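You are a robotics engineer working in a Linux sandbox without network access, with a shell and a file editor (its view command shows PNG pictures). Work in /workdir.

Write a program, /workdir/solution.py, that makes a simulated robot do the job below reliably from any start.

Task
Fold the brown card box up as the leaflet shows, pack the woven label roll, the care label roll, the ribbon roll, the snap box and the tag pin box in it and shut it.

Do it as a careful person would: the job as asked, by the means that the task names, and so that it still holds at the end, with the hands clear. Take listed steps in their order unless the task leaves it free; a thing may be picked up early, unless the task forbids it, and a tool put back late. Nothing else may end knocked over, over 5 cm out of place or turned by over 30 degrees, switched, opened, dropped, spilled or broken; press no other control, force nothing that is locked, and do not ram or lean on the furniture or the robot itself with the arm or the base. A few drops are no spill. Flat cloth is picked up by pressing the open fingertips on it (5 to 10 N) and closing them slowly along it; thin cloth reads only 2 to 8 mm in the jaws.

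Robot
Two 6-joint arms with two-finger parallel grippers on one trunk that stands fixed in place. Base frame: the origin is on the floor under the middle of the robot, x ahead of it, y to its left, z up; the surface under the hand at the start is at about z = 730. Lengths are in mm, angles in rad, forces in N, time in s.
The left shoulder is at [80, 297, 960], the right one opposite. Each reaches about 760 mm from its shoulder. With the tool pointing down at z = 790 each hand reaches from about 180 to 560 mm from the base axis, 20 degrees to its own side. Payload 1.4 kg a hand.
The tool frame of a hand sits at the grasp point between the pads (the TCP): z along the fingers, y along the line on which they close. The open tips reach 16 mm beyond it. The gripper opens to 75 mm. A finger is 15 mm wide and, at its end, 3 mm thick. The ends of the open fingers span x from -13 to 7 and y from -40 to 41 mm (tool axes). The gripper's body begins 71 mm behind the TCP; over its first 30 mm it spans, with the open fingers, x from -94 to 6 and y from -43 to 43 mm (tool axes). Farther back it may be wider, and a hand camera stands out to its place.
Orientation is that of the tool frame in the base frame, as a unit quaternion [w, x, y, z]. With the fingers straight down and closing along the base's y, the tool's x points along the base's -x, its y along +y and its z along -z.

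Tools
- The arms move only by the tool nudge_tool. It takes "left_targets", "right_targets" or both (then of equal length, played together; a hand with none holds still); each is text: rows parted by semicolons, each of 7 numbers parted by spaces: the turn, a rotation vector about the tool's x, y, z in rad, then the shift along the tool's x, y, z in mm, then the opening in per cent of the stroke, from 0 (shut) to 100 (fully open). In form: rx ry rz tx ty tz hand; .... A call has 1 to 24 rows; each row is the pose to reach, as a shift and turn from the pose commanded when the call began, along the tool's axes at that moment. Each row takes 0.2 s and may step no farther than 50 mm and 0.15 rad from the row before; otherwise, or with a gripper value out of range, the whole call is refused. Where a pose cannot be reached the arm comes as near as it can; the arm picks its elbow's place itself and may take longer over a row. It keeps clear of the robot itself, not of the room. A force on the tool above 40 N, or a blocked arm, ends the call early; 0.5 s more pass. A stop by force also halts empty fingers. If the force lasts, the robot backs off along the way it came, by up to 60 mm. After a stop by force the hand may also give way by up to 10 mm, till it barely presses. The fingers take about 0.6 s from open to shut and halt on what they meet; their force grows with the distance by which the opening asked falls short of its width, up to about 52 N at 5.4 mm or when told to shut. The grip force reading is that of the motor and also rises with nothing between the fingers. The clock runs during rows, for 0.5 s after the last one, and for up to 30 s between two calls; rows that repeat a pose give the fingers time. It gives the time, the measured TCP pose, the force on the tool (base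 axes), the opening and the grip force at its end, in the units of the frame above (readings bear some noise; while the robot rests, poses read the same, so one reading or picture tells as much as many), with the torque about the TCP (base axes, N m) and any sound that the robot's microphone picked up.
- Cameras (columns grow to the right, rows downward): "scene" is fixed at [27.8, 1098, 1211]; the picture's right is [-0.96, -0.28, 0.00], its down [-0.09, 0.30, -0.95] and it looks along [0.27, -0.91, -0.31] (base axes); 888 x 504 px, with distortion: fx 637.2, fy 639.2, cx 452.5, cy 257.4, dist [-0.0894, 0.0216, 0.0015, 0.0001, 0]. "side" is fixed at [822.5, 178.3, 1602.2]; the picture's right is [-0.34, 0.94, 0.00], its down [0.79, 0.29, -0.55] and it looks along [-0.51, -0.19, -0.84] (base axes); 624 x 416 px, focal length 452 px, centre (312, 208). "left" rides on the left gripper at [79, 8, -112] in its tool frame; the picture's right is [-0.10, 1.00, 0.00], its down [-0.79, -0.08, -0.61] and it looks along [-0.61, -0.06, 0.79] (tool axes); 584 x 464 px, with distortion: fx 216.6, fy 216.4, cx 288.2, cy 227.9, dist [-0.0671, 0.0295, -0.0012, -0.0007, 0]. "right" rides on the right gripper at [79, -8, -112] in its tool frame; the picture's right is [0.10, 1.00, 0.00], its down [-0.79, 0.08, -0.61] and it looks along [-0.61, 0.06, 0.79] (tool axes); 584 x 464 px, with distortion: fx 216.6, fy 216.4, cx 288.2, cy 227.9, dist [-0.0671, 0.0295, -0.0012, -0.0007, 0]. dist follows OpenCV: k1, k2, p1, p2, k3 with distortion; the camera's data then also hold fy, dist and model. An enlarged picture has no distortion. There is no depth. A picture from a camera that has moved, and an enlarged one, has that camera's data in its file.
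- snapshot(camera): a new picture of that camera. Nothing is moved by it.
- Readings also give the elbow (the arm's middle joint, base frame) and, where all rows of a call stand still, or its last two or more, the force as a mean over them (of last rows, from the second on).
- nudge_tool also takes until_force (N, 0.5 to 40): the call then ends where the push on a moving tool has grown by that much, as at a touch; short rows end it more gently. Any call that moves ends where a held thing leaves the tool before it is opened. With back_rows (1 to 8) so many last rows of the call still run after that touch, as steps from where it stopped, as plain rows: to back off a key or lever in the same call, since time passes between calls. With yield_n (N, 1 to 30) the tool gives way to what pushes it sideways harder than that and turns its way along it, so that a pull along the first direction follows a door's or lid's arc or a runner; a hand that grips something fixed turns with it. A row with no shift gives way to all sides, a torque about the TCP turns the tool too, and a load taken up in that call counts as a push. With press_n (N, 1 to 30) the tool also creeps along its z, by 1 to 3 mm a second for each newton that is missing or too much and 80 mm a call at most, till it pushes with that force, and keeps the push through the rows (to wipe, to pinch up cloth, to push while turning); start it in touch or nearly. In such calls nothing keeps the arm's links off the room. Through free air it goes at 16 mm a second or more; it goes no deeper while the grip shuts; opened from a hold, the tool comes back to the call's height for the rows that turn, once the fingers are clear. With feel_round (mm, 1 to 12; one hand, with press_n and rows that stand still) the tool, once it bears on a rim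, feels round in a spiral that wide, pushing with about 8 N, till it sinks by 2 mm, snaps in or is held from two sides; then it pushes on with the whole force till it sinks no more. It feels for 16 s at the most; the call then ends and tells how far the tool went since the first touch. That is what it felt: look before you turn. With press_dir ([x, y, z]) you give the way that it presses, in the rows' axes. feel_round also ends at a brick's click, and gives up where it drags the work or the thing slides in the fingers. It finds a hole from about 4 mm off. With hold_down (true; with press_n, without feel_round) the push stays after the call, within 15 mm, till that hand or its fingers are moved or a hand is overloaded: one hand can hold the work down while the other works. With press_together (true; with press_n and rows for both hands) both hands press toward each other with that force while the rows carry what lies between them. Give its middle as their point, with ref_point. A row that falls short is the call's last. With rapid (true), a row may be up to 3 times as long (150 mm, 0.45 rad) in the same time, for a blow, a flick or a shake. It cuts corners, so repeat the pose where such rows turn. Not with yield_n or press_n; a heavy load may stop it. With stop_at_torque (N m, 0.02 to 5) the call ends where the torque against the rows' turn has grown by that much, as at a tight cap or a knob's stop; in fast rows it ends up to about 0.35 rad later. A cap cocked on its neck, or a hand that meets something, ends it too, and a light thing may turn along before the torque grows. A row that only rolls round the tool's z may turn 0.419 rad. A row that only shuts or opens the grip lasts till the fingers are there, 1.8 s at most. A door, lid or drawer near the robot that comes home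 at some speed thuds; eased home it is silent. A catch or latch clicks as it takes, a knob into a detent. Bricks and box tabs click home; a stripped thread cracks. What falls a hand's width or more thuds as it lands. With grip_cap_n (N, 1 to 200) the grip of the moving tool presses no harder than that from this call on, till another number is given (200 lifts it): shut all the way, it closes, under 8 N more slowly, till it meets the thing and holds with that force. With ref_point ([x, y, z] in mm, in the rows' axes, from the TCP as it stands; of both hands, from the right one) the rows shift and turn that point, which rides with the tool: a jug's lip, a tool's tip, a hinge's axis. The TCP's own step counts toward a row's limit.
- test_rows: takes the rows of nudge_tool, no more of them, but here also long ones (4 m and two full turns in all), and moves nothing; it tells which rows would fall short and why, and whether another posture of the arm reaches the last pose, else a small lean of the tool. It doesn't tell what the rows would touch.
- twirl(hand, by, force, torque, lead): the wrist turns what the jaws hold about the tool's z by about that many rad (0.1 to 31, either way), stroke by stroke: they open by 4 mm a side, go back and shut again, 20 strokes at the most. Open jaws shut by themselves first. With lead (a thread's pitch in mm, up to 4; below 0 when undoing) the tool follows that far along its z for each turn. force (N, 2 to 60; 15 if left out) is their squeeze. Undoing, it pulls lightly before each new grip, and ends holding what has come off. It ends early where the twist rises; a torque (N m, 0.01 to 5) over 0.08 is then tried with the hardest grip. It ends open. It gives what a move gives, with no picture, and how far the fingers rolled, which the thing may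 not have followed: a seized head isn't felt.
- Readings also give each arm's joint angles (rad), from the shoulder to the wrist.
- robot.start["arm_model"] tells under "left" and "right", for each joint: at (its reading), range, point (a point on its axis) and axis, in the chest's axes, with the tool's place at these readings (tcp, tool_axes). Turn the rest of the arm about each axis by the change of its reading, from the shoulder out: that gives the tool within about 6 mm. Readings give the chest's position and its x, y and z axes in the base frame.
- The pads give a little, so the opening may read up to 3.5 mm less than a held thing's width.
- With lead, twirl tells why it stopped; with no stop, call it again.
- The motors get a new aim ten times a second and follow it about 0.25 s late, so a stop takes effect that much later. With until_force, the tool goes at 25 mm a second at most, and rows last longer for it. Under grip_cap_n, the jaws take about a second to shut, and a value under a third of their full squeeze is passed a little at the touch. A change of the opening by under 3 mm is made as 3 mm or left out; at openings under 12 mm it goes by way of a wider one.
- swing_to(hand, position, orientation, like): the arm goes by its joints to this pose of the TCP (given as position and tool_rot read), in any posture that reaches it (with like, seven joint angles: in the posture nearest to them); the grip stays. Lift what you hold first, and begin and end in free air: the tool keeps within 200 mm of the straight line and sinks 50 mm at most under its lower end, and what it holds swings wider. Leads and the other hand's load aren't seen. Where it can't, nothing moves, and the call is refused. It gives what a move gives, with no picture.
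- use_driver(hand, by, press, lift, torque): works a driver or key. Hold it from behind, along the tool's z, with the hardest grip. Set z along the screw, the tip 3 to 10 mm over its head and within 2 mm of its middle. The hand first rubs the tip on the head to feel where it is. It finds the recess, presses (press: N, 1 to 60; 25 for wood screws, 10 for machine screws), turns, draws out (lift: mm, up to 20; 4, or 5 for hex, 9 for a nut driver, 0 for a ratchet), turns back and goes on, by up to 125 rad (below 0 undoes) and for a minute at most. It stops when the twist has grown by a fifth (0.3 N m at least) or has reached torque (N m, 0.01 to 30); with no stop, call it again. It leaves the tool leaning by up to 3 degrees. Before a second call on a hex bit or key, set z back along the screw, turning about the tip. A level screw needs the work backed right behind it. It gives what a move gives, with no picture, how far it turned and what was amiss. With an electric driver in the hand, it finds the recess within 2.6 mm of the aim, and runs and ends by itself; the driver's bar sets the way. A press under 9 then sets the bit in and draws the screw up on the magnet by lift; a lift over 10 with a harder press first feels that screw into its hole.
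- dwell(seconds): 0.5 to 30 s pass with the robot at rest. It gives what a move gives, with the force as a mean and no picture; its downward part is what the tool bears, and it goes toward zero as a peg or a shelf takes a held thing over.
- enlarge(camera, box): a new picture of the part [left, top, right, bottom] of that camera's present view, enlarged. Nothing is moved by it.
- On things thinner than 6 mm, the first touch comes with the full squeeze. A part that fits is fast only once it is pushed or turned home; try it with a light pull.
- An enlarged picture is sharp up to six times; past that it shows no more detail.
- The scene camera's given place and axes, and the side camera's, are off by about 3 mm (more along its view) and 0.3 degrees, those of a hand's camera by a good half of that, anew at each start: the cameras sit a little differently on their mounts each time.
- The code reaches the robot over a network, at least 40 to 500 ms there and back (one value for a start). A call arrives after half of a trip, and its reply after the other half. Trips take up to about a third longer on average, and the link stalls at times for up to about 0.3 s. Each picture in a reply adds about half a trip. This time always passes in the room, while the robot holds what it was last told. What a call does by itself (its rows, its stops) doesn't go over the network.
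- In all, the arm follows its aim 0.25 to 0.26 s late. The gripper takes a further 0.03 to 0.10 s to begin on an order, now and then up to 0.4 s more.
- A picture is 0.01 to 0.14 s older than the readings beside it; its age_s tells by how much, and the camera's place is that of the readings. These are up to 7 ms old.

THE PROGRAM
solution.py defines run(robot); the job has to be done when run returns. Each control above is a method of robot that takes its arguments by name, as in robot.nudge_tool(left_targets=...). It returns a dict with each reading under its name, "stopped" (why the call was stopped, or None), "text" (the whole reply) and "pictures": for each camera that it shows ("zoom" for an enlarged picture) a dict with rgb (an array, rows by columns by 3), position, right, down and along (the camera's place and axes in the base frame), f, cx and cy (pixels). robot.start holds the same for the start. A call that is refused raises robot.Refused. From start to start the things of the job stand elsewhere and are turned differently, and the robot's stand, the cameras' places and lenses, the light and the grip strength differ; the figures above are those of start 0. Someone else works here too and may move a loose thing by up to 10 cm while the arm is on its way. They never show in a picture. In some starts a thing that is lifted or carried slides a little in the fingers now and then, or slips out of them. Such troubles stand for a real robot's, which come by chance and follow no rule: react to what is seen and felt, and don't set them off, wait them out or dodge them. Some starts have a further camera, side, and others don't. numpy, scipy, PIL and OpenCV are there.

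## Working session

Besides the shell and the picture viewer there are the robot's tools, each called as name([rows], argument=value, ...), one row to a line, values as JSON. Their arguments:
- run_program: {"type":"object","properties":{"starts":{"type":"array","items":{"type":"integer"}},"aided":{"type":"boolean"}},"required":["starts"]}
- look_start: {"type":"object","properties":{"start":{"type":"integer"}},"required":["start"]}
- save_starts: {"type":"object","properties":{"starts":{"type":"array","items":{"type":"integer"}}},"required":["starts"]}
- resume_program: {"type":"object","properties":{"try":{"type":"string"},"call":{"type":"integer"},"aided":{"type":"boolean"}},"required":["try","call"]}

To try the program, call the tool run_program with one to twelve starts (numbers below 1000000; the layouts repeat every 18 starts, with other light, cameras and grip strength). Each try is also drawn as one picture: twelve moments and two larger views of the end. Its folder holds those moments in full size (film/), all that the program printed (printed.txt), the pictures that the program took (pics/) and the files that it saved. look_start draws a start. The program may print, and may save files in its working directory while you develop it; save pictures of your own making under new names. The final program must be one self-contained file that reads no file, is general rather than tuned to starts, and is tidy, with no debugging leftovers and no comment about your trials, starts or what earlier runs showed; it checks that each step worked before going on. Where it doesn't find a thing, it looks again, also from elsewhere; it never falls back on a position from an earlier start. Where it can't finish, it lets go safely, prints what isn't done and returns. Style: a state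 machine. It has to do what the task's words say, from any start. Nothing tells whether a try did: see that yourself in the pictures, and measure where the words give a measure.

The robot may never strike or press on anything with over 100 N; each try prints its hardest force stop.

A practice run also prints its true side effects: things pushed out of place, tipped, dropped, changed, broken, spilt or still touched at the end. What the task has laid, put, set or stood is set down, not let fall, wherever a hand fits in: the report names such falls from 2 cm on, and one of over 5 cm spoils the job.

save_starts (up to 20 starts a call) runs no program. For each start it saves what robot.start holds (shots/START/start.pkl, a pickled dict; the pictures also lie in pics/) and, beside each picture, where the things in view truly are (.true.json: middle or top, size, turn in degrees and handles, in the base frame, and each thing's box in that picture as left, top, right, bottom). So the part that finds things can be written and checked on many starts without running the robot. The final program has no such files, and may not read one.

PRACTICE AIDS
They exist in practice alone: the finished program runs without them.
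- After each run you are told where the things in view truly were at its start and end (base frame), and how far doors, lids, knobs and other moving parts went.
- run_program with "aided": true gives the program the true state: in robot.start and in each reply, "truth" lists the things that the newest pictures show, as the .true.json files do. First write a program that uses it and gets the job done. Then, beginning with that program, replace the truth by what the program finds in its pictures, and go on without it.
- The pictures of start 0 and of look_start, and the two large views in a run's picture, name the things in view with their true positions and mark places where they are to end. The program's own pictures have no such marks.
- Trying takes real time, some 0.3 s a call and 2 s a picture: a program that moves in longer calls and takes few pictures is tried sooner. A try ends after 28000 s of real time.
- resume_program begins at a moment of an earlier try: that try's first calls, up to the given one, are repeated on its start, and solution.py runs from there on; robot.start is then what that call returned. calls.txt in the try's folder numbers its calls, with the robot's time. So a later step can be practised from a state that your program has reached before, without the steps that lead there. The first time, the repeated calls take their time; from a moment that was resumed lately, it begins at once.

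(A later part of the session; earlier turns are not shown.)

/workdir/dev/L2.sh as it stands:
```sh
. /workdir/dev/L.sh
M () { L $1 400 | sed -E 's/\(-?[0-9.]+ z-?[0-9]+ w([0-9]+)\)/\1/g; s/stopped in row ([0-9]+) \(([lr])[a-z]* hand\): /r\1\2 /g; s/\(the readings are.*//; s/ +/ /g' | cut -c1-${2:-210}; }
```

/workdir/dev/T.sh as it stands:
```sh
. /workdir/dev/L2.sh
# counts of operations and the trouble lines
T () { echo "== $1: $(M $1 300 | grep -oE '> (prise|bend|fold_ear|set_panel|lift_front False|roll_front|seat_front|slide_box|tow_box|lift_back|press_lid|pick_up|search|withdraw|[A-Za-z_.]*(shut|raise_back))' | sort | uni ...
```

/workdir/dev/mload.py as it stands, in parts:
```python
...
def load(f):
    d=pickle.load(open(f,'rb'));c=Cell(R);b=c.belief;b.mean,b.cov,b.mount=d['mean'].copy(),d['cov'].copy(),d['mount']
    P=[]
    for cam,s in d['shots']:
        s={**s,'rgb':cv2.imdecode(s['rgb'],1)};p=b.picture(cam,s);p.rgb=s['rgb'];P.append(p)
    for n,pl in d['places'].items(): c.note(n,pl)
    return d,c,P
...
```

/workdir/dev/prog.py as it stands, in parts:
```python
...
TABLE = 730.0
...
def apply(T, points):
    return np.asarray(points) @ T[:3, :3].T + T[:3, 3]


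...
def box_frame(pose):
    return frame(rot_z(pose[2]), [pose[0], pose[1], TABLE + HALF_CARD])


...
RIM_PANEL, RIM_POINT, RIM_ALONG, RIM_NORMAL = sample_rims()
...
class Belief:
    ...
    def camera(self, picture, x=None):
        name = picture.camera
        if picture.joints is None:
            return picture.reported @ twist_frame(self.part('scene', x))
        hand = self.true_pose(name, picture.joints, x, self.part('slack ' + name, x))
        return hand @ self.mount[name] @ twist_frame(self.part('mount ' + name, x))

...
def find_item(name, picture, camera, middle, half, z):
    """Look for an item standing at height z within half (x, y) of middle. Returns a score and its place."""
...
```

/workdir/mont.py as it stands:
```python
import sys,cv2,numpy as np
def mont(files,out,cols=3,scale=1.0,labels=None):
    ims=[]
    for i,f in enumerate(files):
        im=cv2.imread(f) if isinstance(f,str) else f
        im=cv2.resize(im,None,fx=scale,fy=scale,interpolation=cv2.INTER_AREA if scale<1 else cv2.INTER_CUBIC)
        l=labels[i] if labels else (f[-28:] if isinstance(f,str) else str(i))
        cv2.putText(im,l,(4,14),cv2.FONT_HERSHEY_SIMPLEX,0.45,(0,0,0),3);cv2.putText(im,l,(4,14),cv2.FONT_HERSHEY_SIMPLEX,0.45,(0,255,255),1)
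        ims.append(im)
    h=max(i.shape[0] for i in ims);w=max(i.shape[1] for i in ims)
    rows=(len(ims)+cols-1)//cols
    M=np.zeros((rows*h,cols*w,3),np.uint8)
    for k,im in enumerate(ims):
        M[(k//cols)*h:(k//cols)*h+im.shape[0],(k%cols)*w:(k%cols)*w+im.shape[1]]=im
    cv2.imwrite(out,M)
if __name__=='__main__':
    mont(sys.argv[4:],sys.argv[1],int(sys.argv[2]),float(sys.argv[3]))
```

```bash
cd /workdir && cat src/7_packing.py; cat src/3_finding.py
```

```text
"§ Moving the items"
SURE=0.8
PLAY=11
AMPLE=14
CLEAR=38
CARRY_HEIGHTS=(35,62,90,130,180)
GRASP_LEANS=(-15,0,8,16,24,31,37,42,47)
class Hold(namedtuple('Hold','name hand lean turn')):
    """How a hand holds an item: the fingers lean by so many degrees, in a plane turned from the item's x."""
    def span(self): return ITEMS[self.name].size[int(abs(np.cos(self.turn))>0.7)]
    def bearing(self,point): return np.arctan2(point[1]+MIRROR[self.hand]*300,point[0]-60)
    def roll(self,place): return wrap(yaw_of(place)+self.turn-self.bearing(place[:3,3]))
    def step(self,point,yaw,width):
        """The jaws round the item when the middle of its underside is at point."""
        c,s=cos_sin(self.lean);ahead=rot_z(yaw)[:,0];along=s*ahead-c*UP
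        tip=point+4*s*ahead+(7+3*abs(s))*UP
        return Step(tool(tip,along,-ahead),width)
    def at(self,place,width): return self.step(place[:3,3],yaw_of(place)+self.turn,width)
def hold_slack(cell,hold,place,obstacles):
    """The slack with which a hand can pick an item up at a place, or set it down there."""
    if abs(hold.roll(place))>1.9: return -99
    step=hold.at(place,hold.span()+PLAY);slack=cell.rate(hold.hand,[step.up(height) for height in(0,30,60,85)],obstacles)[0]
    return min(slack,2*finger_gap(step,obstacles)-4,AMPLE)
def hold_value(cell,hold,place,slack):
    awkward=abs(hold.lean)/8+abs(hold.roll(place))
    return slack+2*min(slack-3,0)-awkward-cell.variety*cell.random.random()
def spot_items(cell,picture,names,middle,half):
    """Look for items round a point, on the table and in the box. Returns the sure finds as (score, place)."""
    camera=cell.belief.camera(picture);finds={}
    for name in names:
        score,place=find_item(name,picture,camera,middle,half,TABLE)
        if score>=SURE and cell.is_over_floor(place):
            score,place=find_item(name,picture,camera,place[:3,3],(15,15),TABLE+2*HALF_CARD)
        if score>=SURE: finds[name]=(score,place)
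    return finds
def search(cell,names):
    """Look over the table from one place after another until the items are found. Returns those missing."""
    best={};names=list(names)
    for name in names: cell.forget(name)
    for x,sideways,lean in((490,125,0.45),(480,340,0.45),(400,125,0),(380,340,0),(520,220,0.7)):
        height=max(TABLE+165,cell.obstacles()[:,2].max(initial=0)+50)
        x,sideways=[x,sideways]+cell.variety*cell.random.uniform(-3,3,2)
        goals={hand:cell.viewpoint(hand,[x,-MIRROR[hand]*sideways,height],lean) for hand in HANDS}
        for picture in cell.pictures_from(goals):
            eye=cell.belief.camera(picture)[:3,3]
            for name,(score,place) in spot_items(cell,picture,names,eye+[110+160*lean,0,0],(230,260)).items():
                value=min(score,1.3)-np.linalg.norm(place[:3,3]-eye)/500
                if value>best.get(name,(-np.inf,))[0]: best[name]=(value,place)
        if len(best)==len(names) and(sideways>300 or min(value for value,_ in best.values())>0.5): break
    for name,(_,place) in best.items(): cell.note(name,place)
    return[name for name in names if name not in best]
def slot_places(cell,hold):
    """The free slots with the ways to lie in them, as (place, cost). The awkward near slot goes first."""
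    item=ITEMS[hold.name];taken=[local[:2,3] for name,local in cell.packed.items() if name!=hold.name]
    room=cdist(item.slots,taken+[(0,999)]).min(1);box=cell.belief.box()
    slots=[slot for slot,gap in zip(item.slots,room) if gap>=min(47,room.max())]
    turns=np.radians(np.arange(0,360,15 if item.is_round else 180))
    return[(box@frame(rot_z(turn),[*slot,HALF_CARD]),slot[0]*box[0,0]/12) for slot,turn in product(slots,turns)]
def spare_places(cell,name,origin,zone,later):
    """Free places on the table outside a zone, as (place, cost). They should be handy among later obstacles."""
    x,y=np.meshgrid(np.arange(cell.far_bound-42,max(300,cell.near_edge+60),-12),np.arange(cell.right_bound+65,cell.left_bound-50,12))
    spots=np.c_[x.ravel(),y.ravel()];others=[place[:2,3] for place in cell.items.values()]
    room=np.minimum(cdist(spots,zone).min(1)-CLEAR-4,cdist(spots,others+[(0,0)]).min(1)-70)
    reach=np.hypot(spots[:,0]-60,np.abs(spots[:,1])-300)
    costs=np.maximum(0,20-room)/4+np.maximum(0,reach-540)/8+np.linalg.norm(spots-origin,axis=1)/80;chosen=[]
    for i in np.argsort(costs):
        if room[i]>0 and reach[i]<660 and all(np.linalg.norm(spots[i]-spots[j])>45 for j in chosen): chosen.append(i)
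    is_round=ITEMS[name].is_round;places=[]
    holds=[Hold(name,hand,lean,np.radians(turn)) for hand,lean,turn in product(HANDS,(0,16,24),range(0,360,30) if is_round else(90,270))]
    for i in chosen[:22]:
        for yaw in range(0,360,30):
            place=frame(rot_z(np.radians(yaw)),[*spots[i],TABLE])
            if yaw==0 or not is_round: ease=max(hold_slack(cell,hold,place,later) for hold in holds)
            places.append((place,costs[i]+np.clip(8-ease,0,14)))
    return places
def best_place(cell,hold,spare):
    """The best place for a held item, in a slot or else among some spare places, as (slack, value, place)."""
    obstacles=cell.obstacles(skip=[hold.name]);best=(-99,-np.inf,None)
    for place,cost in sorted(slot_places(cell,hold) if spare is None else spare,key=lambda entry:entry[1]):
        if AMPLE-cost<best[1]: break
        slack=hold_slack(cell,hold,place,obstacles);value=hold_value(cell,hold,place,slack)-cost
        if slack>-15 and value>best[1]: best=(slack,value,place)
    return best
def plan_hold(cell,name,spare=None):
    """The best hold for taking an item to a slot, or to a spare place. Returns it with its slack."""
    place=cell.places()[name];obstacles=cell.obstacles(skip=[name]);best=(-np.inf,None,-99);picks={}
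    for hand,lean,turn in product(HANDS,GRASP_LEANS,np.arange(0,360,15 if ITEMS[name].is_round else 90)):
        hold=Hold(name,hand,lean,np.radians(turn));slack=hold_slack(cell,hold,place,obstacles)
        value=hold_value(cell,hold,place,slack);kind=(hand,lean,hold.span())
        if slack>-15 and value>picks.get(kind,(-np.inf,))[0]: picks[kind]=(value,hold,slack)
    for value,hold,slack in picks.values():
        slack_there,value_there,_=best_place(cell,hold,spare)
        if value+value_there>best[0]: best=(value+value_there,hold,min(slack,slack_there))
    return best[1:]
def is_held(cell,hold): return -7<cell.opening(hold.hand)-hold.span()<4
def pick_up(cell,hold):
    """Look at an item from close by, take it, and check that it is in the jaws."""
    name,hand=hold.name,hold.hand;planned=place=cell.places()[name]
    obstacles=cell.obstacles(skip=[name])
    width=next((w for w in(OPEN,hold.span()+20) if finger_gap(hold.at(place,w),obstacles)>6),hold.span()+PLAY)
    cell.travel({hand:hold.at(place,width).up(85),OTHER[hand]:None})
    for height in(85,50):
        cell.move(hand,[hold.at(place,width).up(height)],hold=1);picture=cell.snapshot(hand)
        finds=spot_items(cell,picture,[name],place[:3,3],(30,30)) or spot_items(cell,picture,[name],place[:3,3],(130,130))
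        if not finds and height==50: break
        if not finds: cell.forget(name);raise Moved(f'the {name} is not where it was')
        place=finds[name][1];turned=wrap(2*(yaw_of(place)-yaw_of(planned)))/2*(not ITEMS[name].is_round)
        place=frame(rot_z(yaw_of(planned)+turned),place[:3,3]);cell.note(name,place)
        if apart(place,planned)[0]>16 or abs(turned)>0.2: raise Moved(f'the {name} has moved')
    step=hold.at(place,width);step=step._replace(pose=cell.creep(hand,step.up(26))@step.pose)
    cell.move(hand,[step],50,hold=1)
    if cell.pose(hand)[2,3]>hold.at(place,width).pose[2,3]+8: raise Trouble(f'the fingers did not get round the {name}')
    cell.move(hand,[step._replace(width=0)],hold=6,grip_cap_n=14)
    if not is_held(cell,hold): raise Trouble(f'the {name} was missed')
    cell.hold=hold;cell.forget(name)
    return place
def carry_way(cell,hold,start,end):
    """Steps from one place to above another, each as low as a wide berth round all things allows."""
    obstacles=cell.obstacles();tall=obstacles[obstacles[:,2]>TABLE+55];detours=[[]];m=MIRROR[hold.hand]
    if len(tall):
        passes=sorted((tall[:,1].min()-25,tall[:,1].max()+35),key=lambda y:abs(y-start[1,3]))
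        detours+=[[(tall[:,0].max()+berth,y) for y in ys] for ys in(passes,passes[1:]) for berth in(66,90)]
    def at(point,roll,lean,height):
        return hold._replace(lean=lean).step(np.r_[point,TABLE+height],hold.bearing(point)+roll,hold.span())
    def value_of(step):
        slack,balls,_=cell.rate(hold.hand,[step])
        if balls is None: return slack
        berth=(cdist(balls[0,BULK],obstacles).min(1)-RADII[BULK]).min()
        return min(0,slack-6,berth-24,finger_gap(step,obstacles)-15)-(step.pose[2,3]-TABLE)/20
    def lowest(point,roll,lean):
        least=obstacles[np.linalg.norm(obstacles[:,:2]-point,axis=1)<ITEMS[hold.name].size[0]/2+26,2].max(initial=0)-TABLE+12+abs(lean-hold.lean)/4
        heights=[height for height in CARRY_HEIGHTS if height>=least] or[least]
        return max(heights,key=lambda height:value_of(at(point,roll,lean,height)))
    best=(-np.inf,None)
    for(more_roll,lean),detour in product(((0,hold.lean),(0,28),(0.45*m,28),(0.9*m,28)),detours):
        corners=np.array([start[:2,3],*detour,end[:2,3]])
        legs=[np.linspace(a,b,int(np.linalg.norm(b-a)/22)+2)[1:] for a,b in zip(corners,corners[1:])]
        points=np.vstack([corners[:1],*legs]);midway=np.minimum(1,2.2*np.sin(np.linspace(0,np.pi,len(points))))
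        rolls=np.linspace(hold.roll(start),hold.roll(end),len(points))+midway*more_roll
        stations=list(zip(points,rolls,hold.lean+midway*(lean-hold.lean)))
        index=np.arange(len(stations))
        heights=([lowest(*station) for station in stations]-25*np.abs(index[:,None]-index)).max(1)
        steps=[at(*station,height) for station,height in zip(stations,heights)]
        values=[value_of(step) for step in steps];value=min(values)+sum(values)/16
        if value>best[0]: best=(value,steps)
        if min(values)>-4.8: break
    return[step._replace(width=0) for step in best[1]]
def set_down(cell,start,spare):
    """Carry the held item to a slot, or to a spare place, and let go once it stands."""
    hold=cell.hold;hand=hold.hand;place=best_place(cell,hold,spare)[2]
    if place is None: raise Trouble(f'there is no place for the {hold.name}')
    way=carry_way(cell,hold,start,place)
    cell.move(hand,way[:1],60,carrying=True);cell.move(hand,way[1:],130,0.7,carrying=True)
    if spare is None:
        before=cell.belief.box();cell.look(hand);place=cell.belief.box()@inverse(before)@place
    if not is_held(cell,hold): raise Trouble(f'the {hold.name} has slipped out')
    step=hold.at(place,0);above=62 if spare is None else 25
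    step=step._replace(pose=cell.creep(hand,step.up(above),carrying=True)@step.pose)
    cell.move(hand,[step.up(10)],60,carrying=True)
    cell.move(hand,[step.adding(-1.5*UP)],30,hold=1,carrying=True)
    if cell.pose(hand)[2,3]>hold.at(place,0).pose[2,3]+13: raise Trouble(f'the {hold.name} met something on its way down')
    opened=step._replace(width=hold.span()+PLAY);cell.hold=None;cell.note(hold.name,place)
    cell.move(hand,[step]+[opened]*4+[opened.up(25),opened.up(80)],60)
def fits(name,local):
    """Whether an item at this place in the box's frame leaves room for the lid's wings and flap."""
    x,y,_=apply(local,item_outline(name)).T
    return np.abs(x).max()<89 and y.min()>-54 and y.max()<65
"§ Finding the items"
def find_table_edge(belief,picture):
    """The x of the table's near edge: the farthest long line across the view. None if there is none."""
    corner,step=np.array([130,-540]),2;pixels,seen=picture.plan_view(belief.camera(picture),corner,(540,120),step,TABLE)
    card=picture.box_mask(belief.view(picture),panel_frames(belief.angles()))
    clear=cv2.erode(sample(picture.free*(1-card),pixels),np.ones((1,7),np.uint8))>0.9
    slope=cv2.blur(cv2.Sobel(sample(picture.light,pixels),-1,1,0,scale=1/8),(1,9))
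    on_line=cv2.dilate(np.abs(slope),np.ones((1,5),np.uint8))>0.012
    share=(on_line&clear).sum(0)/np.maximum(clear.sum(0),150);lines=np.flatnonzero(share>0.65)
    return corner[0]+step*(lines[-1]-2) if len(lines) else None
def colour_map(picture,colour):
    """How much each pixel looks like the body of an item of that colour."""
    red,yellow=picture.red,picture.yellow
    if colour=='red': return np.clip(red-np.abs(yellow),0,1.3)
    if colour=='blue': return ramp(-yellow,0.05,0.35)*ramp(-red,0.02,0.2)
    if colour=='green': return ramp(-red,0.05,0.35)*ramp(yellow,0.0,0.15)
    return picture.light if colour=='white' else -picture.light
def ring_mean(layer,inner,outer,sector=None):
    y,x=np.mgrid[-outer:outer+1,-outer:outer+1];ring=(np.hypot(x,y)>=inner)&(np.hypot(x,y)<=outer)
    if sector is not None: ring&=np.abs(wrap(np.arctan2(y,x)-sector*np.pi/3))<np.pi/6
    return cv2.filter2D(layer,-1,np.float32(ring/ring.sum()))
def ring_roughness(layer,inner,outer):
    """How much a ring varies, beyond the even slope that shading gives."""
    mean=ring_mean(layer,inner,outer);variance=ring_mean(layer**2,inner,outer)-mean**2
    for ticks in np.indices(layer.shape,np.float32):
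        variance-=(ring_mean(layer*ticks,inner,outer)-mean*ticks)**2*4/(inner**2+outer**2)
    return np.sqrt(np.maximum(variance,0))
def roll_response(colour,layer,tint):
    """How well a roll is centred on each pixel of a plan view at 1 mm a pixel; 1 is a sure match."""
    sectors=range(6)
    if colour=='white':
        steps=np.sort([ring_mean(layer,17,21,s)-ring_mean(layer,25,29,s) for s in sectors],0)
        core=ring_mean(layer,8,10);groove=np.minimum(ring_mean(layer,0,4),ring_mean(layer,13,16))-core
        plain=ramp(ring_roughness(layer,13,20),0.16,0.08)*ramp(ring_mean(tint,12,20),0.25,0.15)
        return np.sqrt(np.maximum(steps[1]+steps[2],0)*np.maximum(groove+0.005,0)/0.015)*plain
    body=np.min([ring_mean(layer,12,19,s) for s in sectors],0);response=body-ring_mean(layer,0,8)
    if colour=='red': return response/0.35*ramp(body,0.35,0.6)
    own=ring_mean(tint,12,19)
    contrasts=[np.maximum(body-ring_mean(layer,27,31,s),2*(ring_mean(tint,27,31,s)-own)) for s in sectors]
    return response/0.6*ramp(np.sort(contrasts,0)[2],0.1,0.35)*ramp(own,0.6,0.4)
def match_carton(name,layer,slant):
    """Match a small box's label, rim and sides in a plan view. Returns the score, the pixel and the turn."""
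    half=45;best=(0,None,0)
    def paint(corners):
        mask=np.zeros((2*half+1,)*2,np.uint8)
        return np.float32(cv2.fillConvexPoly(mask,cv2.convexHull(np.int32((corners[:,:2]+half)*8)),1,shift=3))
    for offsets in(np.arange(0,180,9),np.arange(-6,7,1.5)):
        for yaw in best[2]+np.radians(offsets):
            top,label=(item_outline(name,grow)@rot_z(yaw).T for grow in(0,-3.5))
            template=cv2.GaussianBlur(paint(np.r_[top,top+slant])-paint(label),(0,0),1.2)
            _,peak,_,at=cv2.minMaxLoc(cv2.matchTemplate(layer,template,cv2.TM_CCOEFF_NORMED))
            if peak>best[0]: best=(peak,np.array(at)+half,yaw)
    return best[0]/0.6,best[1],best[2]
def find_item(name,picture,camera,middle,half,z):
    """Look for an item standing at height z within half (x, y) of middle. Returns a score and its place."""
    item=ITEMS[name];top=z+item.height;edge=36
    colour=np.float32(colour_map(picture,item.colour))
    def plan(middle,half):
        corner=np.round(middle[:2])-half
        return corner,*picture.plan_view(camera,corner,(2*half[1]+1,2*half[0]+1),1,top)
    corner,pixels,seen=plan(middle,np.array(half)+edge);layer=sample(colour,pixels)
    if item.is_round:
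        tint=sample(np.float32(np.hypot(picture.red,picture.yellow)),pixels)
        response=roll_response(item.colour,layer,tint)*(ring_mean(np.float32(seen),0,24)>0.97)
        _,score,_,at=cv2.minMaxLoc(cv2.GaussianBlur(response,(0,0),1.5)[edge:-edge,edge:-edge])
        return score,frame(p=[*(corner+at+edge),z])
    _,amount,_,at=cv2.minMaxLoc(ring_mean(layer,0,34)[edge:-edge,edge:-edge])
    if amount<0.04: return 0,None
    middle=corner+at+edge;corner,pixels,seen=plan(middle,np.array([75,75]))
    slant=(camera[:3,3]-[*middle,top])*item.height/(camera[2,3]-z)
    score,at,yaw=match_carton(name,sample(colour,pixels),slant)
    if at is None or not seen[at[1]-28:at[1]+29,at[0]-28:at[0]+29].all(): return 0,None
    return score,frame(rot_z(yaw),[*(corner+at),z])
```

```bash
cd /workdir && ls runs/126_start42/pics | head -30 | tr '\n' ' '; cd runs/126_start42/pics; f=$(ls *.png | sed -n '2p;3p;12p;13p'); python3 /workdir/mont.py /workdir/v/m.png 2 1 $f; echo $f
```

```text
000_left.json 000_left.png 000_right.json 000_right.png 000_scene.json 000_scene.png 000_side.json 000_side.png 001_scene.json 001_scene.png 002_left.json 002_left.png 003_right.json 003_right.png 006_left.json 006_left.png 007_right.json 007_right.png 011_left.json 011_left.png 015_left.json 015_left.png 019_left.json 019_left.png 023_right.json 023_right.png 026_right.json 026_right.png 030_right.json 030_right.png 000_right.png 000_scene.png 019_left.png 023_right.png
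```

View /workdir/v/m.png

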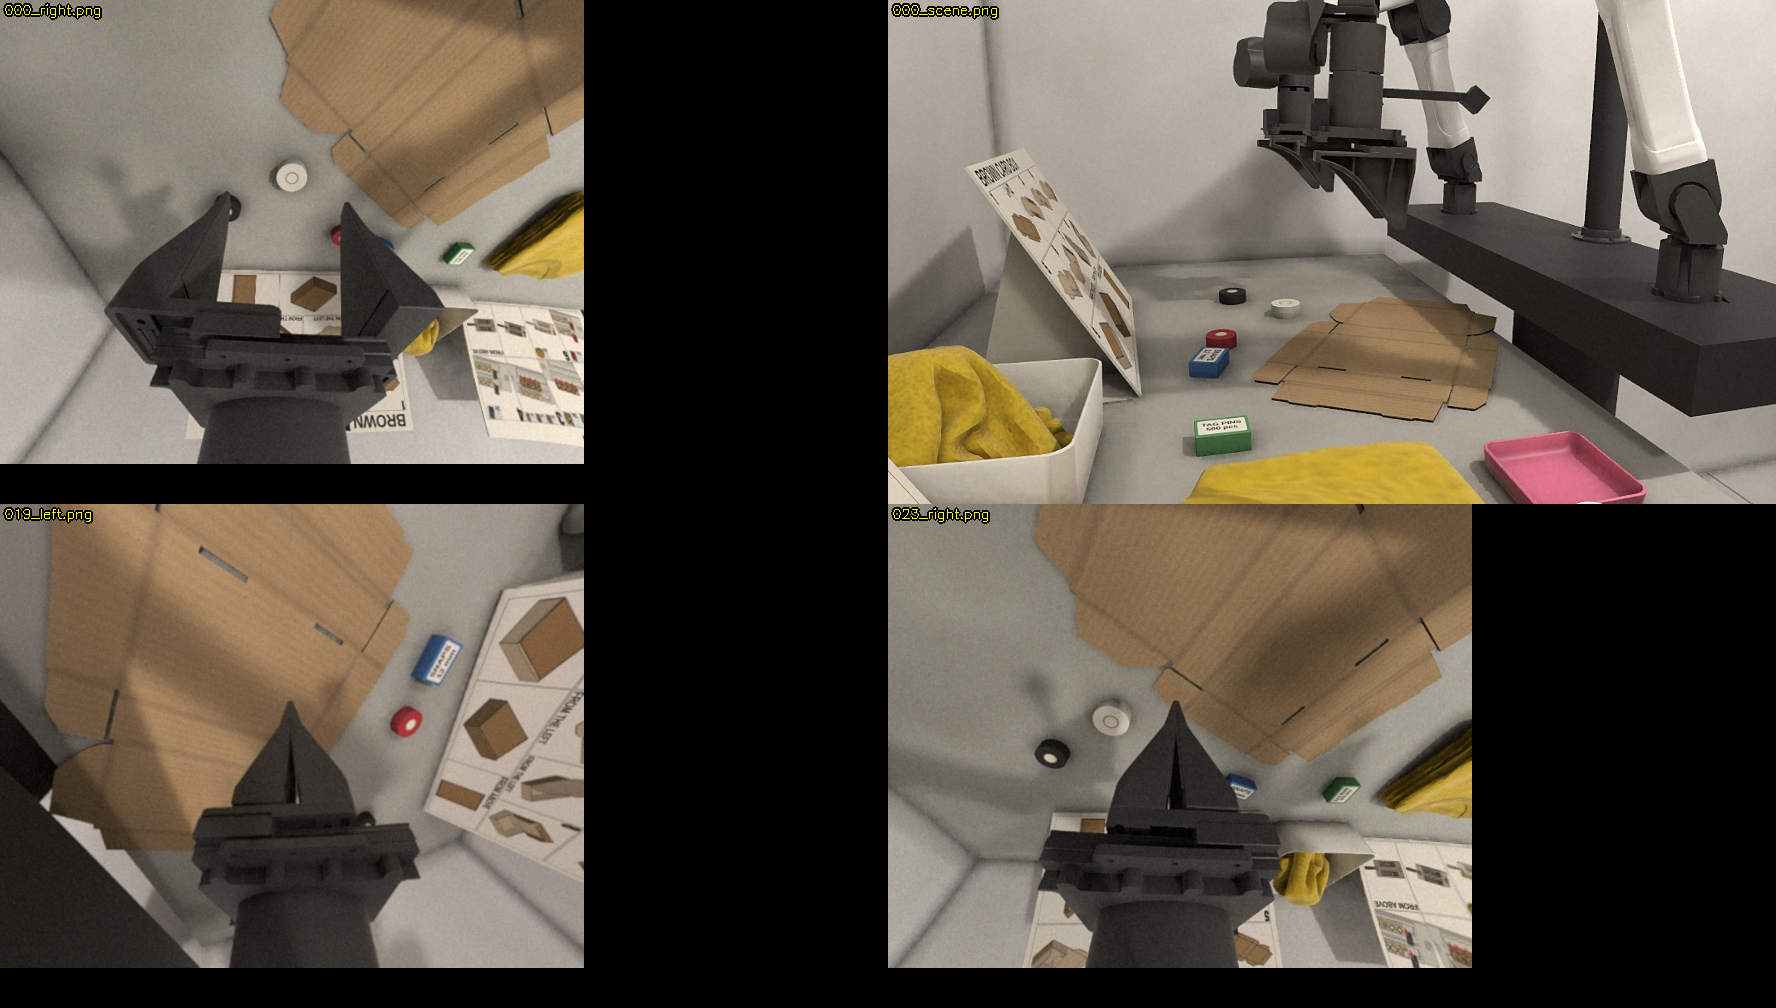

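```bash
cd /workdir/runs/126_start42/pics; ls *.png | sed -n '14,22p' | tr '\n' ' '; python3 /workdir/mont.py /workdir/v/m.png 2 0.8 002_left.png 003_right.png $(ls 03[3-6]*.png | head -2); cd /workdir; grep -h -o "edge [0-9N][0-9one]* edge.*" runs/1[0-2]*/printed.txt | tr '\n' ';' ; for d in runs/12[56]*; do echo -n "$d "; grep -h -o "edge [0-9N][0-9one]* edge.*" $d/printed.txt; done
```

```text
026_right.png 030_right.png 034_left.png 035_right.png 039_left.png 040_right.png 044_left.png 045_right.png 049_left.png edge 218 edge 222 edge 186 edge 222;edge 278 edge 276 edge 278 edge 276;edge 304 edge 240 edge 238 edge 240;edge 222 edge 218 edge 222 edge 220;edge None edge 224 edge 214 edge 224;edge 242 edge 246 edge 244 edge 248;edge 220 edge 218 edge 222 edge 220;edge 276 edge 282 edge 276 edge 282;edge 214 edge 224 edge 208 edge 224;edge None edge 206 edge 222 edge 152;edge 238 edge 236 edge 238 edge 238;edge 290 edge 290 edge 290 edge 286;edge 238 edge 242 edge 232 edge 242;edge 218 edge 222 edge 186 edge 222;edge None edge None edge 210 edge 226;edge 218 edge None edge 218 edge 150;edge 240 edge 240 edge 240 edge 240;edge 292 edge 288 edge 292 edge 288;edge 232 edge 232 edge 230 edge 232;edge None edge 244 edge 236 edge 244;edge None edge 218 edge 186 edge 218;edge 238 edge None edge 236 edge 242;edge 238 edge 240 edge 236 edge 240;edge None edge 232 edge 234 edge 232;edge 220 edge 220 edge 224 edge 218;edge None edge None edge 328 edge None;edge 240 edge 238 edge 238 edge 242;edge None edge 226 edge 220 edge 226;edge 240 edge 246 edge 242 edge 246;edge 280 edge 278 edge 280 edge 278;runs/125_start36 edge 232 edge 232 edge 230 edge 232
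runs/125_start52 edge None edge 244 edge 236 edge 244
runs/126_start37 edge None edge 218 edge 186 edge 218
runs/126_start38 edge 238 edge None edge 236 edge 242
runs/126_start39 edge 238 edge 240 edge 236 edge 240
runs/126_start40 edge None edge 232 edge 234 edge 232
runs/126_start41 edge 220 edge 220 edge 224 edge 218
runs/126_start42 edge None edge None edge 328 edge None
runs/126_start43 edge 240 edge 238 edge 238 edge 242
runs/126_start44 edge None edge 226 edge 220 edge 226
runs/126_start45 edge 240 edge 246 edge 242 edge 246
runs/126_start46 edge 280 edge 278 edge 280 edge 278
```

View /workdir/v/m.png

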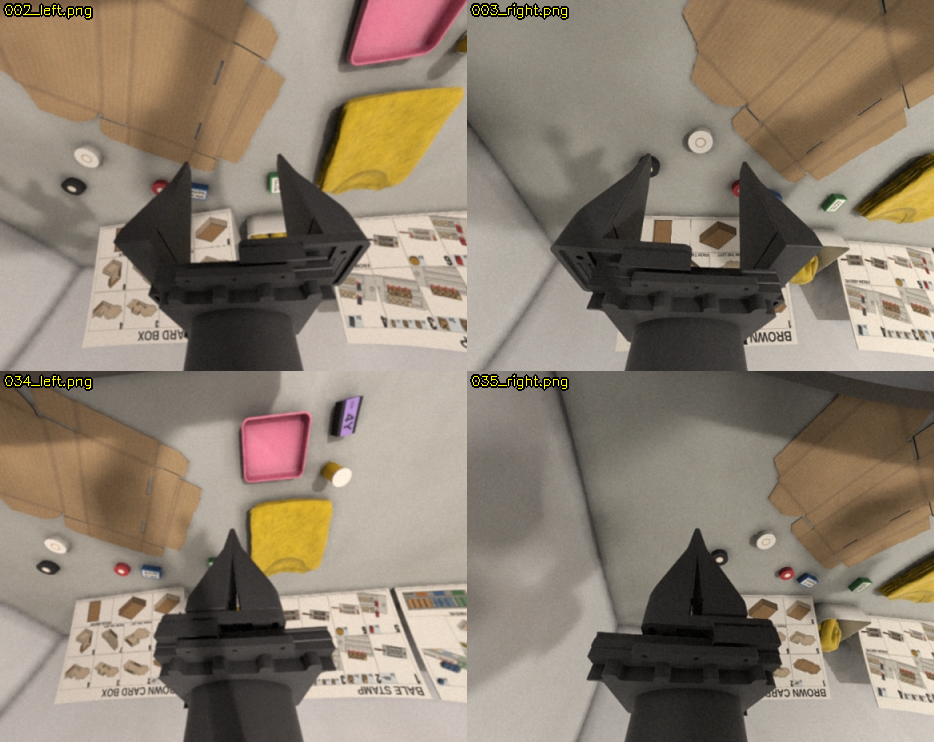

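```bash
cd /workdir/dev && cat mload.py | head -20; cat > x.py <<'EOF'
from mload import *
import json,glob
for n in range(18):
    T={t['name']:t for f in sorted(glob.glob(f'/workdir/shots/{n}/pics/*.true.json')) for t in json.load(open(f))['things']}
    b=T['brown card box'];B=box_frame(np.r_[b['centre'][:2],np.radians(b['yaw'])]);P=apply(B,RIM_POINT)
    print(n,'minx %.0f'%P[:,0].min(),'tray',T.get('small square tray',{}).get('centre',[0])[0], 'miny %.0f maxy %.0f'%(P[:,1].min(),P[:,1].max()))
EOF
python3 x.py
```

```text
import pickle,glob,sys,os,time
sys.path.insert(0,'/workdir/dev')
from prog import *
import prog
AB=lambda n:''.join(w[0] for w in n.split()) if ' ' in n else n
START=pickle.load(open('/workdir/shots/0/start.pkl','rb'))
class R: start=START
def load(f):
    d=pickle.load(open(f,'rb'));c=Cell(R);b=c.belief;b.mean,b.cov,b.mount=d['mean'].copy(),d['cov'].copy(),d['mount']
    P=[]
    for cam,s in d['shots']:
        s={**s,'rgb':cv2.imdecode(s['rgb'],1)};p=b.picture(cam,s);p.rgb=s['rgb'];P.append(p)
    for n,pl in d['places'].items(): c.note(n,pl)
    return d,c,P
def overlay(b,p,k=2,draw=True,pad=15):
    im=cv2.resize(p.rgb,None,fx=k,fy=k,interpolation=cv2.INTER_CUBIC)[...,::-1].copy();V=b.view(p);F=panel_frames(b.angles())
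    pts=apply(V,fold_points(F,RIM_PANEL,RIM_POINT));px=p.project(pts);ok=p.sees(pts,px)
    if draw:
        for q in px[ok][::2]: cv2.circle(im,tuple(np.int32((q+.5)*k)),1,(0,255,0),-1)
    lo=np.maximum(0,(px[ok].min(0)-pad)*k).astype(int);hi=((px[ok].max(0)+pad)*k).astype(int)
0 minx 119 tray 270.0 miny -205 maxy 255
1 minx 203 tray 0 miny -75 maxy 377
2 minx 240 tray 0 miny -217 maxy 222
3 minx 250 tray 0 miny -366 maxy 94
4 minx 234 tray 0 miny -247 maxy 196
5 minx 148 tray 0 miny -125 maxy 335
6 minx 107 tray 0 miny -186 maxy 268
7 minx 279 tray 0 miny -305 maxy 143
8 minx 180 tray 320.0 miny -73 maxy 386
9 minx 211 tray 0 miny -115 maxy 346
10 minx 272 tray 420.0 miny -320 maxy 125
11 minx 198 tray 0 miny -174 maxy 282
12 minx 272 tray 0 miny -304 maxy 158
13 minx 108 tray 270.0 miny -411 maxy 50
14 minx 211 tray 0 miny -33 maxy 414
15 minx 301 tray 0 miny -154 maxy 307
16 minx 213 tray 370.0 miny -372 maxy 90
17 minx 123 tray 320.0 miny -114 maxy 327
```

```bash
cd /workdir/dev && cat > x.py <<'EOF'
from mload import *
ims=[]
for f in sys.argv[1:]:
    d,c,P=load('/workdir/runs/'+f+'.pkl');p=P[0];n=d['names'][0]
    print(f,n,'truth',d['truth'].get(n),'middle',d['middle'].round(),d['half'])
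    for half in((30,30),(130,130)):
        s,pl=find_item(n,p,c.belief.camera(p),d['middle'],half,TABLE);print('  ',half,'%.2f'%s,None if pl is None else pl[:2,3])
    ims.append(p.rgb[...,::-1])
while len(ims)%3: ims.append(0*ims[0])
cv2.imwrite('/workdir/v/m.png',cv2.resize(np.vstack([np.hstack(ims[i:i+3]) for i in range(0,len(ims),3)]),None,fx=.8,fy=.8,interpolation=cv2.INTER_AREA))
EOF
python3 x.py 126_start42/i0092 126_start42/i0094 126_start42/i0103 126_start37/i0042 126_start37/i0051 126_start38/i0680
```

```text
126_start42/i0092 care label roll truth [ 425. -132.  740.   92.    0.] middle [ 430. -135.  730.] (30, 30)
   (30, 30) 2.89 [ 430. -134.]
   (130, 130) 2.89 [ 430. -134.]
126_start42/i0094 care label roll truth [ 414. -176.  740.   93.    0.] middle [ 430. -134.  730.] (130, 130)
   (30, 30) 0.05 [ 415. -104.]
   (130, 130) 2.96 [ 420. -172.]
126_start42/i0103 care label roll truth [ 407. -207.  740.   96.    0.] middle [ 420. -172.  730.] (130, 130)
   (30, 30) 0.35 [ 412. -202.]
   (130, 130) 2.82 [ 412. -208.]
126_start37/i0042 care label roll truth [565. -51. 740.  89.   0.] middle [560. -13. 730.] (130, 130)
   (30, 30) 0.16 [560. -16.]
   (130, 130) 2.35 [559. -50.]
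126_start37/i0051 care label roll truth [ 566. -111.  740.   87.    0.] middle [559. -50. 730.] (130, 130)
   (30, 30) 0.07 [530. -51.]
   (130, 130) 2.22 [ 561. -111.]
126_start38/i0680 ribbon roll truth [668.  88. 738.  10.   0.] middle [593.  98. 730.] (130, 130)
   (30, 30) 0.00 [563.  68.]
   (130, 130) 1.63 [664.  93.]
```

View /workdir/v/m.png

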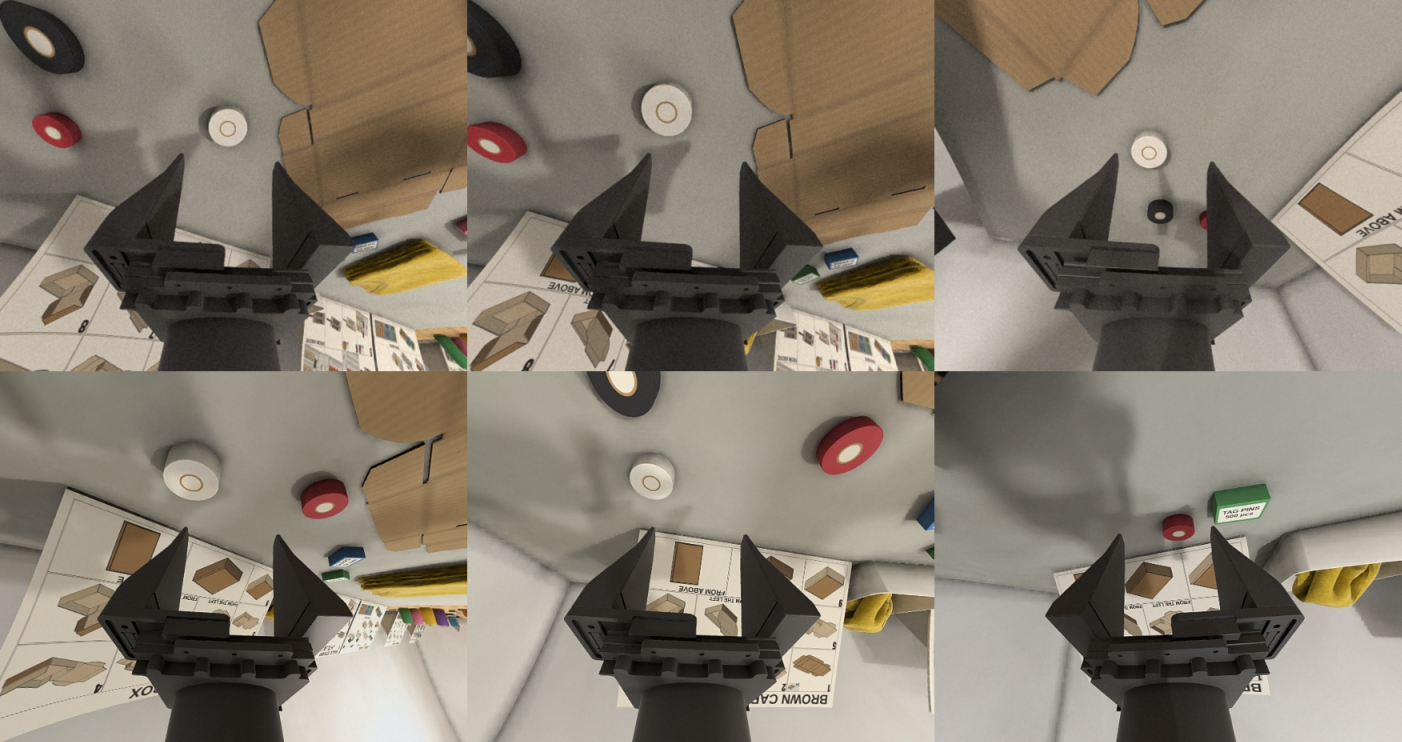

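```bash
cd /workdir && . dev/T.sh; M runs/126_start46 260 | sed -n 6,62p | sed -E 's/LOOK@[0-9]+ [01][.0-9]* \([01][.0-9]*\) ?//g'
```

```text
[53]hold snap box spot (left,47,4.71) s14
> pick_up (snap box,left,47,4.71)
> set_down way n6 zmax32 s22 to [634 103 730]
[69]> slide_box L s25 ((0,-140),left,0,0,9) R s25 ((0,200),right,0,0,9) gap104 [-8.7 0.9 -0.4] 456,25,185 
> prise right side R s25 (0,0,1,0) 75 75 62 62 60 75 59 59 58 = True
[95]> bend right side 170 R s25 (25,-0.15,1,0.2) L s12 gap33 453,22,187 rs=84/83 rfe=-12/-12 rbe=-12/-13
[112]> slide_box L s25 ((0,-140),left,0,0,9) R s25 ((0,200),right,0,0,9) gap158 [-8.6 1.3 -0.3] 378,49,186 
> prise left side L s25 (48,0,1,0) [-10.2 0.8 0 ] 74 74 64 62 61 75 62 62 61 = True
[138]> bend left side 170 L s11 (25,-0.15,1,0.2) R s25 gap29 LOOK@141 0.972 (0.674,0.972) STOP@142 r11l the force
sides: stopped: r11l the force on the tool passed its limit at 40 N 
> withdraw 381,50,186 ls=7/4 lfe=1/1 lbe=-0/0
[151]> prise left side L s25 (48,0,1,0) 75 75 64 64 63 75 61 60 56 = True
[166]> bend left side 170 L s11 (25,-0.15,1,0.12) R s25 gap29 373,55,190 ls=84/84 lfe=-11/-11 lbe=-11/-12
[182]> fold_ear left back ear 161 R s25 (R,0.4,20.1) L s21 gap36 372,55,190 ls=72/72 lfe=-10/-11 lbe=82/81
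[197]> set_panel left side 95 L s23 (25,0.25,-1,0) [-10.6 1.9 -1 ] 378,51,190 ls=84/84
[207]> fold_ear left back ear 161 R s25 (R,0.8,12.4) L s21 gap31 378,52,190 ls=70/71 lfe=-11/-11 lbe=82/81
[222]> set_panel left side 95 L s25 (25,0.5,-1,0) 383,43,190 ls=84/84
[232]> fold_ear left back ear 161 R s25 (R,0.8,12.4) L s23 gap38 383,42,190 ls=71/72 lfe=-8/-8 lbe=82/82
[247]> set_panel left side 95 L s25 (0,0.5,-1,0) [-11.2 0.6 -0 ] 383,32,189 ls=84/84
[257]> fold_ear left back ear 161 R s25 (R,0,22) L s25 gap36 383,33,189 ls=70/71 lfe=-8/-8 lbe=84/84
[272]> fold_ear right back ear 161 R s25 (R,0.4,16.8) L s25 gap39 384,33,189 rs=75 rfe=-13/-12 rbe=95/96
[287]> fold_ear left front ear 158 L s25 (R,0.8,15.2) R s25 gap47 383,32,188 [-9.3 2.1 0 ] ls=71/71 lfe=78/79 lbe=83/83
[302]> fold_ear left front ear 158 L s25 (R,0.4,11.5) R s25 gap55 382,31,188 [-11.3 0.7 -0 ] ls=72/72 lfe=88/89 lbe=84/83
[317]> fold_ear right front ear 158 L s20 (R,0.4,21.9) R s25 gap38 383,32,188 rs=75 rfe=100/91 rbe=96/96
[332]> set_panel right side 95 L s25 (0,-0.25,1,0) [-9.4 0.7 0 ] 388,34,188 rs=85 rfe=100/91
[342]> slide_box L s25 ((0,-140),left,0,0,9) R s25 ((0,200),right,0,0,9) gap154 [-9 0.3 0.4] 371,11,184 rfe=100
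> lift_front False L s25 (0,0,1,0) R s25 gap37 
> lift_front True L s25 (0,0,1,0) R s14 gap32 372,11,184 front=14/15 top=-0/-1 inner=-0/-1
[377]> lift_front False L s25 (15,0,1,0) R s25 gap37 
> lift_front True L s25 (0,0,1,0) R s15 gap32 LOOK@388 0.525 (0.525,0.507,0.486) LOOK@388 0.462 (0.437,0.442,0.462) [-11.2 1.7 -0.6]
front: the box does not look as expected
> withdraw 372,10,184 rfe=100/91 front=21/22 top=0/1 inner=4/1
[395]> roll_front L s-11 (0,-0.15,1,0) R s3 gap11 [-9.9 2.6 0 ] 371,10,184 rs=84 ls=72 rfe=100/91 front=11/16 top=9/-0 inner=0/-0
[420]> lift_front False L s25 (15,0,1,0) R s25 gap41 
> lift_front True L s25 (15,0,1,0) R s15 gap33 LOOK@431 0.5 (0.5,0.458,0.455) LOOK@431 0.504 (0.442,0.504,0.504) [-11.3 1.2 -0.1]
front: the box does not look as expected
> withdraw 372,9,184 rfe=100/91 front=21/25 top=5/1 inner=5/1
[438]> roll_front L s-11 (-15,0,1,0) R s14 gap25 374,3,182 rs=85 ls=73 rfe=100/91 front=16/19 top=1/-1 inner=4/-1
[463]> lift_front False L s25 (0,0,1,0) R s24 gap67 
> lift_front True L s25 (0,0,1,0) R s15 gap32 LOOK@474 0.518 (0.518,0.463,0.474) LOOK@474 0.454 (0.415,0.454,0.454) [-11.7 1.5 -0.6]
front: the box does not look as expected
> withdraw 374,2,182 rfe=99/91 front=20/24 top=5/1 inner=4/1
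[481]> roll_front L s-11 (-15,0,1,0) R s15 gap24 STOP@500 r3l the held t 383,1,175 rs=84 ls=75 rfe=99/91 front=15/18 top=1/-1 inner=5/-0
[509]> slide_box L s25 ((0,-20),left,0,0.25,6) R s25 ((0,200),right,0,0.25,12) gap80 [-9.8 0.7 -0.3] 379,14,181 rfe=99/91
> lift_front False L s25 (-15,0,1,0) R s22 gap36 
> lift_front True L s25 (0,0,1,0) R s13 gap32 LOOK@531 0.561 (0.456,0.561,0.561) 379,13,181 rfe=99/91 front=48/48 top=0/1 inner=1/1
[544]> roll_front L s11 (-15,0,1,0) R s13 gap24 378,10,181 rs=85 ls=83 rfe=99/91 front=46/54 top=44/56 inner=25/2
[571]> roll_front L s25 (-15,0,1,0) R s13 gap24 STOP@578 r5l the held t STOP@583 r3l the held t 378,10,181 rs=86 ls=85 rfe=99/87 front=54/55 top=53/57 inner=60/58
[599]> roll_front L s25 (-15,0,1,0) R s13 gap24 STOP@606 r4l the held t @618 heard: click, click 379,8,180 ls=90 front=88/90 top=65/77 inner=88/102
> seat_front R s23 (25,-0.2,-1) 381,7,180 front=87/89 top=88/88 inner=91/91
[637]> tow_box L s25 (0,0,-1,0) [-9.6 0.2 0.3] 396,106,195 
> prise right wing R s25 (0,0,1,0) 75 75 60 59 58 75 58 58 57 = True
[665]> bend right wing 170 R s25 (13,0,-1,0.2) L s14 gap30 393,105,195 rw=99/97
[684]> tow_box L s25 (0,0,-1,0) [-9.8 2.8 0.5] 383,93,177 
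> prise left wing R s25 (-26,0,-1,0) 75 74 59 58 57 74 58 58 56 = True
[712]> bend left wing 170 R s25 (-26,0.15,-1,0.12) L s12 gap26 392,86,175 lw=97/97
[729]> prise flap R s25 (0,0,-1,0) 74 74 62 58 55 75 55 55 54 = True
```

```bash
cd /workdir && . dev/T.sh; for d in runs/10[0-9]_* runs/11[0-7]_* runs/12[56]_*; do M $d 400 | grep -E "lift_front True|> roll_front" | sed -E 's/LOOK@[0-9]+ [0-9.A-Za-z]* \([0-9.,]*\) ?//g; s/STOP@[0-9]+ r[0-9]+[lr] the held t ?//g; s/\[[^]]*\]//g' | awk -v d=${d#runs/} '{k=($0~/lift_front/)?"L":"R"; c=($0~/click/)?"!":""; match($0,/front=[0-9-]+\/[0-9-]+/); f=substr($0,RSTART,RLENGTH); sub(/.*\//,"",f); s=s" "k f c} END{if(s)print d,s}'; done | column -c 160
```

```text
bash: column: command not found
```

```bash
cd /workdir && cat > dev/F.sh <<'EOF'
. /workdir/dev/T.sh
# outcomes of the front wall's lifts (L) and rolls (R; ! = click)
F () { for d in "$@"; do M $d 400 | grep -E "lift_front True|> roll_front" | sed -E 's/LOOK@[0-9]+ [0-9.A-Za-z]* \([0-9.,]*\) ?//g; s/STOP@[0-9]+ r[0-9]+[lr] the held t ?//g; s/\[[^]]*\]//g' | awk -v d=${d#runs/} '{k=($0~/lift_front/)?"L":"R"; c=($0~/click/)?"!":""; match($0,/front=[0-9-]+\/[0-9-]+/); f=substr($0,RSTART,RLENGTH); sub(/.*\//,"",f); s=s" "k f c} END{if(s)printf "%s%s; ", d,s}'; done; echo; }
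EOF
. dev/F.sh; F runs/10[0-9]_* runs/11[0-7]_* runs/12[56]_*; for r in 126_start46 126_start40 126_start38; do ls runs/$r/s0*.pkl | sed 's/.*\/s//;s/.pkl//' | tr '\n' ' '; echo; done
```

```text
103_start11 L33 R!; 103_start12 L46 R52 R!; 103_start4 L46 R!; 105_start1 L48 R90 R!; 105_start10 L0 L38 R50 R!; 105_start3 L45 R56 R!; 105_start5 L39 R!; 105_start8 L46 R!; 105_start9 L47 R90 R!; 109_start23 L45 R!; 109_start28 L1 L46 R90 R!; 109_start29 L1 L3 L45 R R!; 109_start31 L46 R R90 R52 R52 R R90 R52; 109_start32 L47 R52 R90 R90 R90 R! R R; 109_start33 L0 L46 R R R52 R52 R52 R52; 110_start33 R; 111_start33 R; 112_start33 R; 113_start33 R; 114_start33 R; 115_start32 R; 116_start31 R; 117_start34 L11 L47 R54 R52 R52 R54 R89!; 117_start35 L47 R90!; 117_start47 L32 R89!; 117_start49 L1 L46 R90; 117_start50 L47 R52 R90!; 117_start51 L46 R90!; 125_start36 L48 R90!; 125_start52 L48 R89!; 126_start37 L45 R90 R!; 126_start38 L33 R52 R89!; 126_start39 L45 R90!; 126_start40 L46 R90 R90!; 126_start41 L33 R89!; 126_start43 L33 R90!; 126_start44 L46 R90!; 126_start45 L45 R90!; 126_start46 L15 L R16 L R19 L R18 L48 R54 R55 R90!; 
0000 0037 0053 0069 0095 0112 0138 0151 0166 0182 0197 0207 0222 0232 0247 0257 0272 0287 0302 0317 0332 0342 0377 0395 0420 0438 0463 0481 0509 0544 0571 0599 0637 0665 0684 0712 0729 0744 0760 0788 0804 0816 0841 0854 0877 0900 0916 0938 0952 0968 0990 
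0000 0037 0053 0079 0096 0122 0139 0154 0169 0179 0194 0209 0219 0235 0245 0280 0319 0353 0381 0400 0428 0446 0461 0477 0502 0515 0538 0560 0582 0598 0620 0642 0668 
0000 0037 0063 0080 0106 0123 0138 0148 0163 0178 0188 0203 0213 0228 0243 0258 0273 0288 0298 0335 0361 0399 0427 0446 0474 0491 0506 0517 0532 0549 0575 0600 0613 0635 0651 0675 0686 0708 0730 0752 0774 0799 
```

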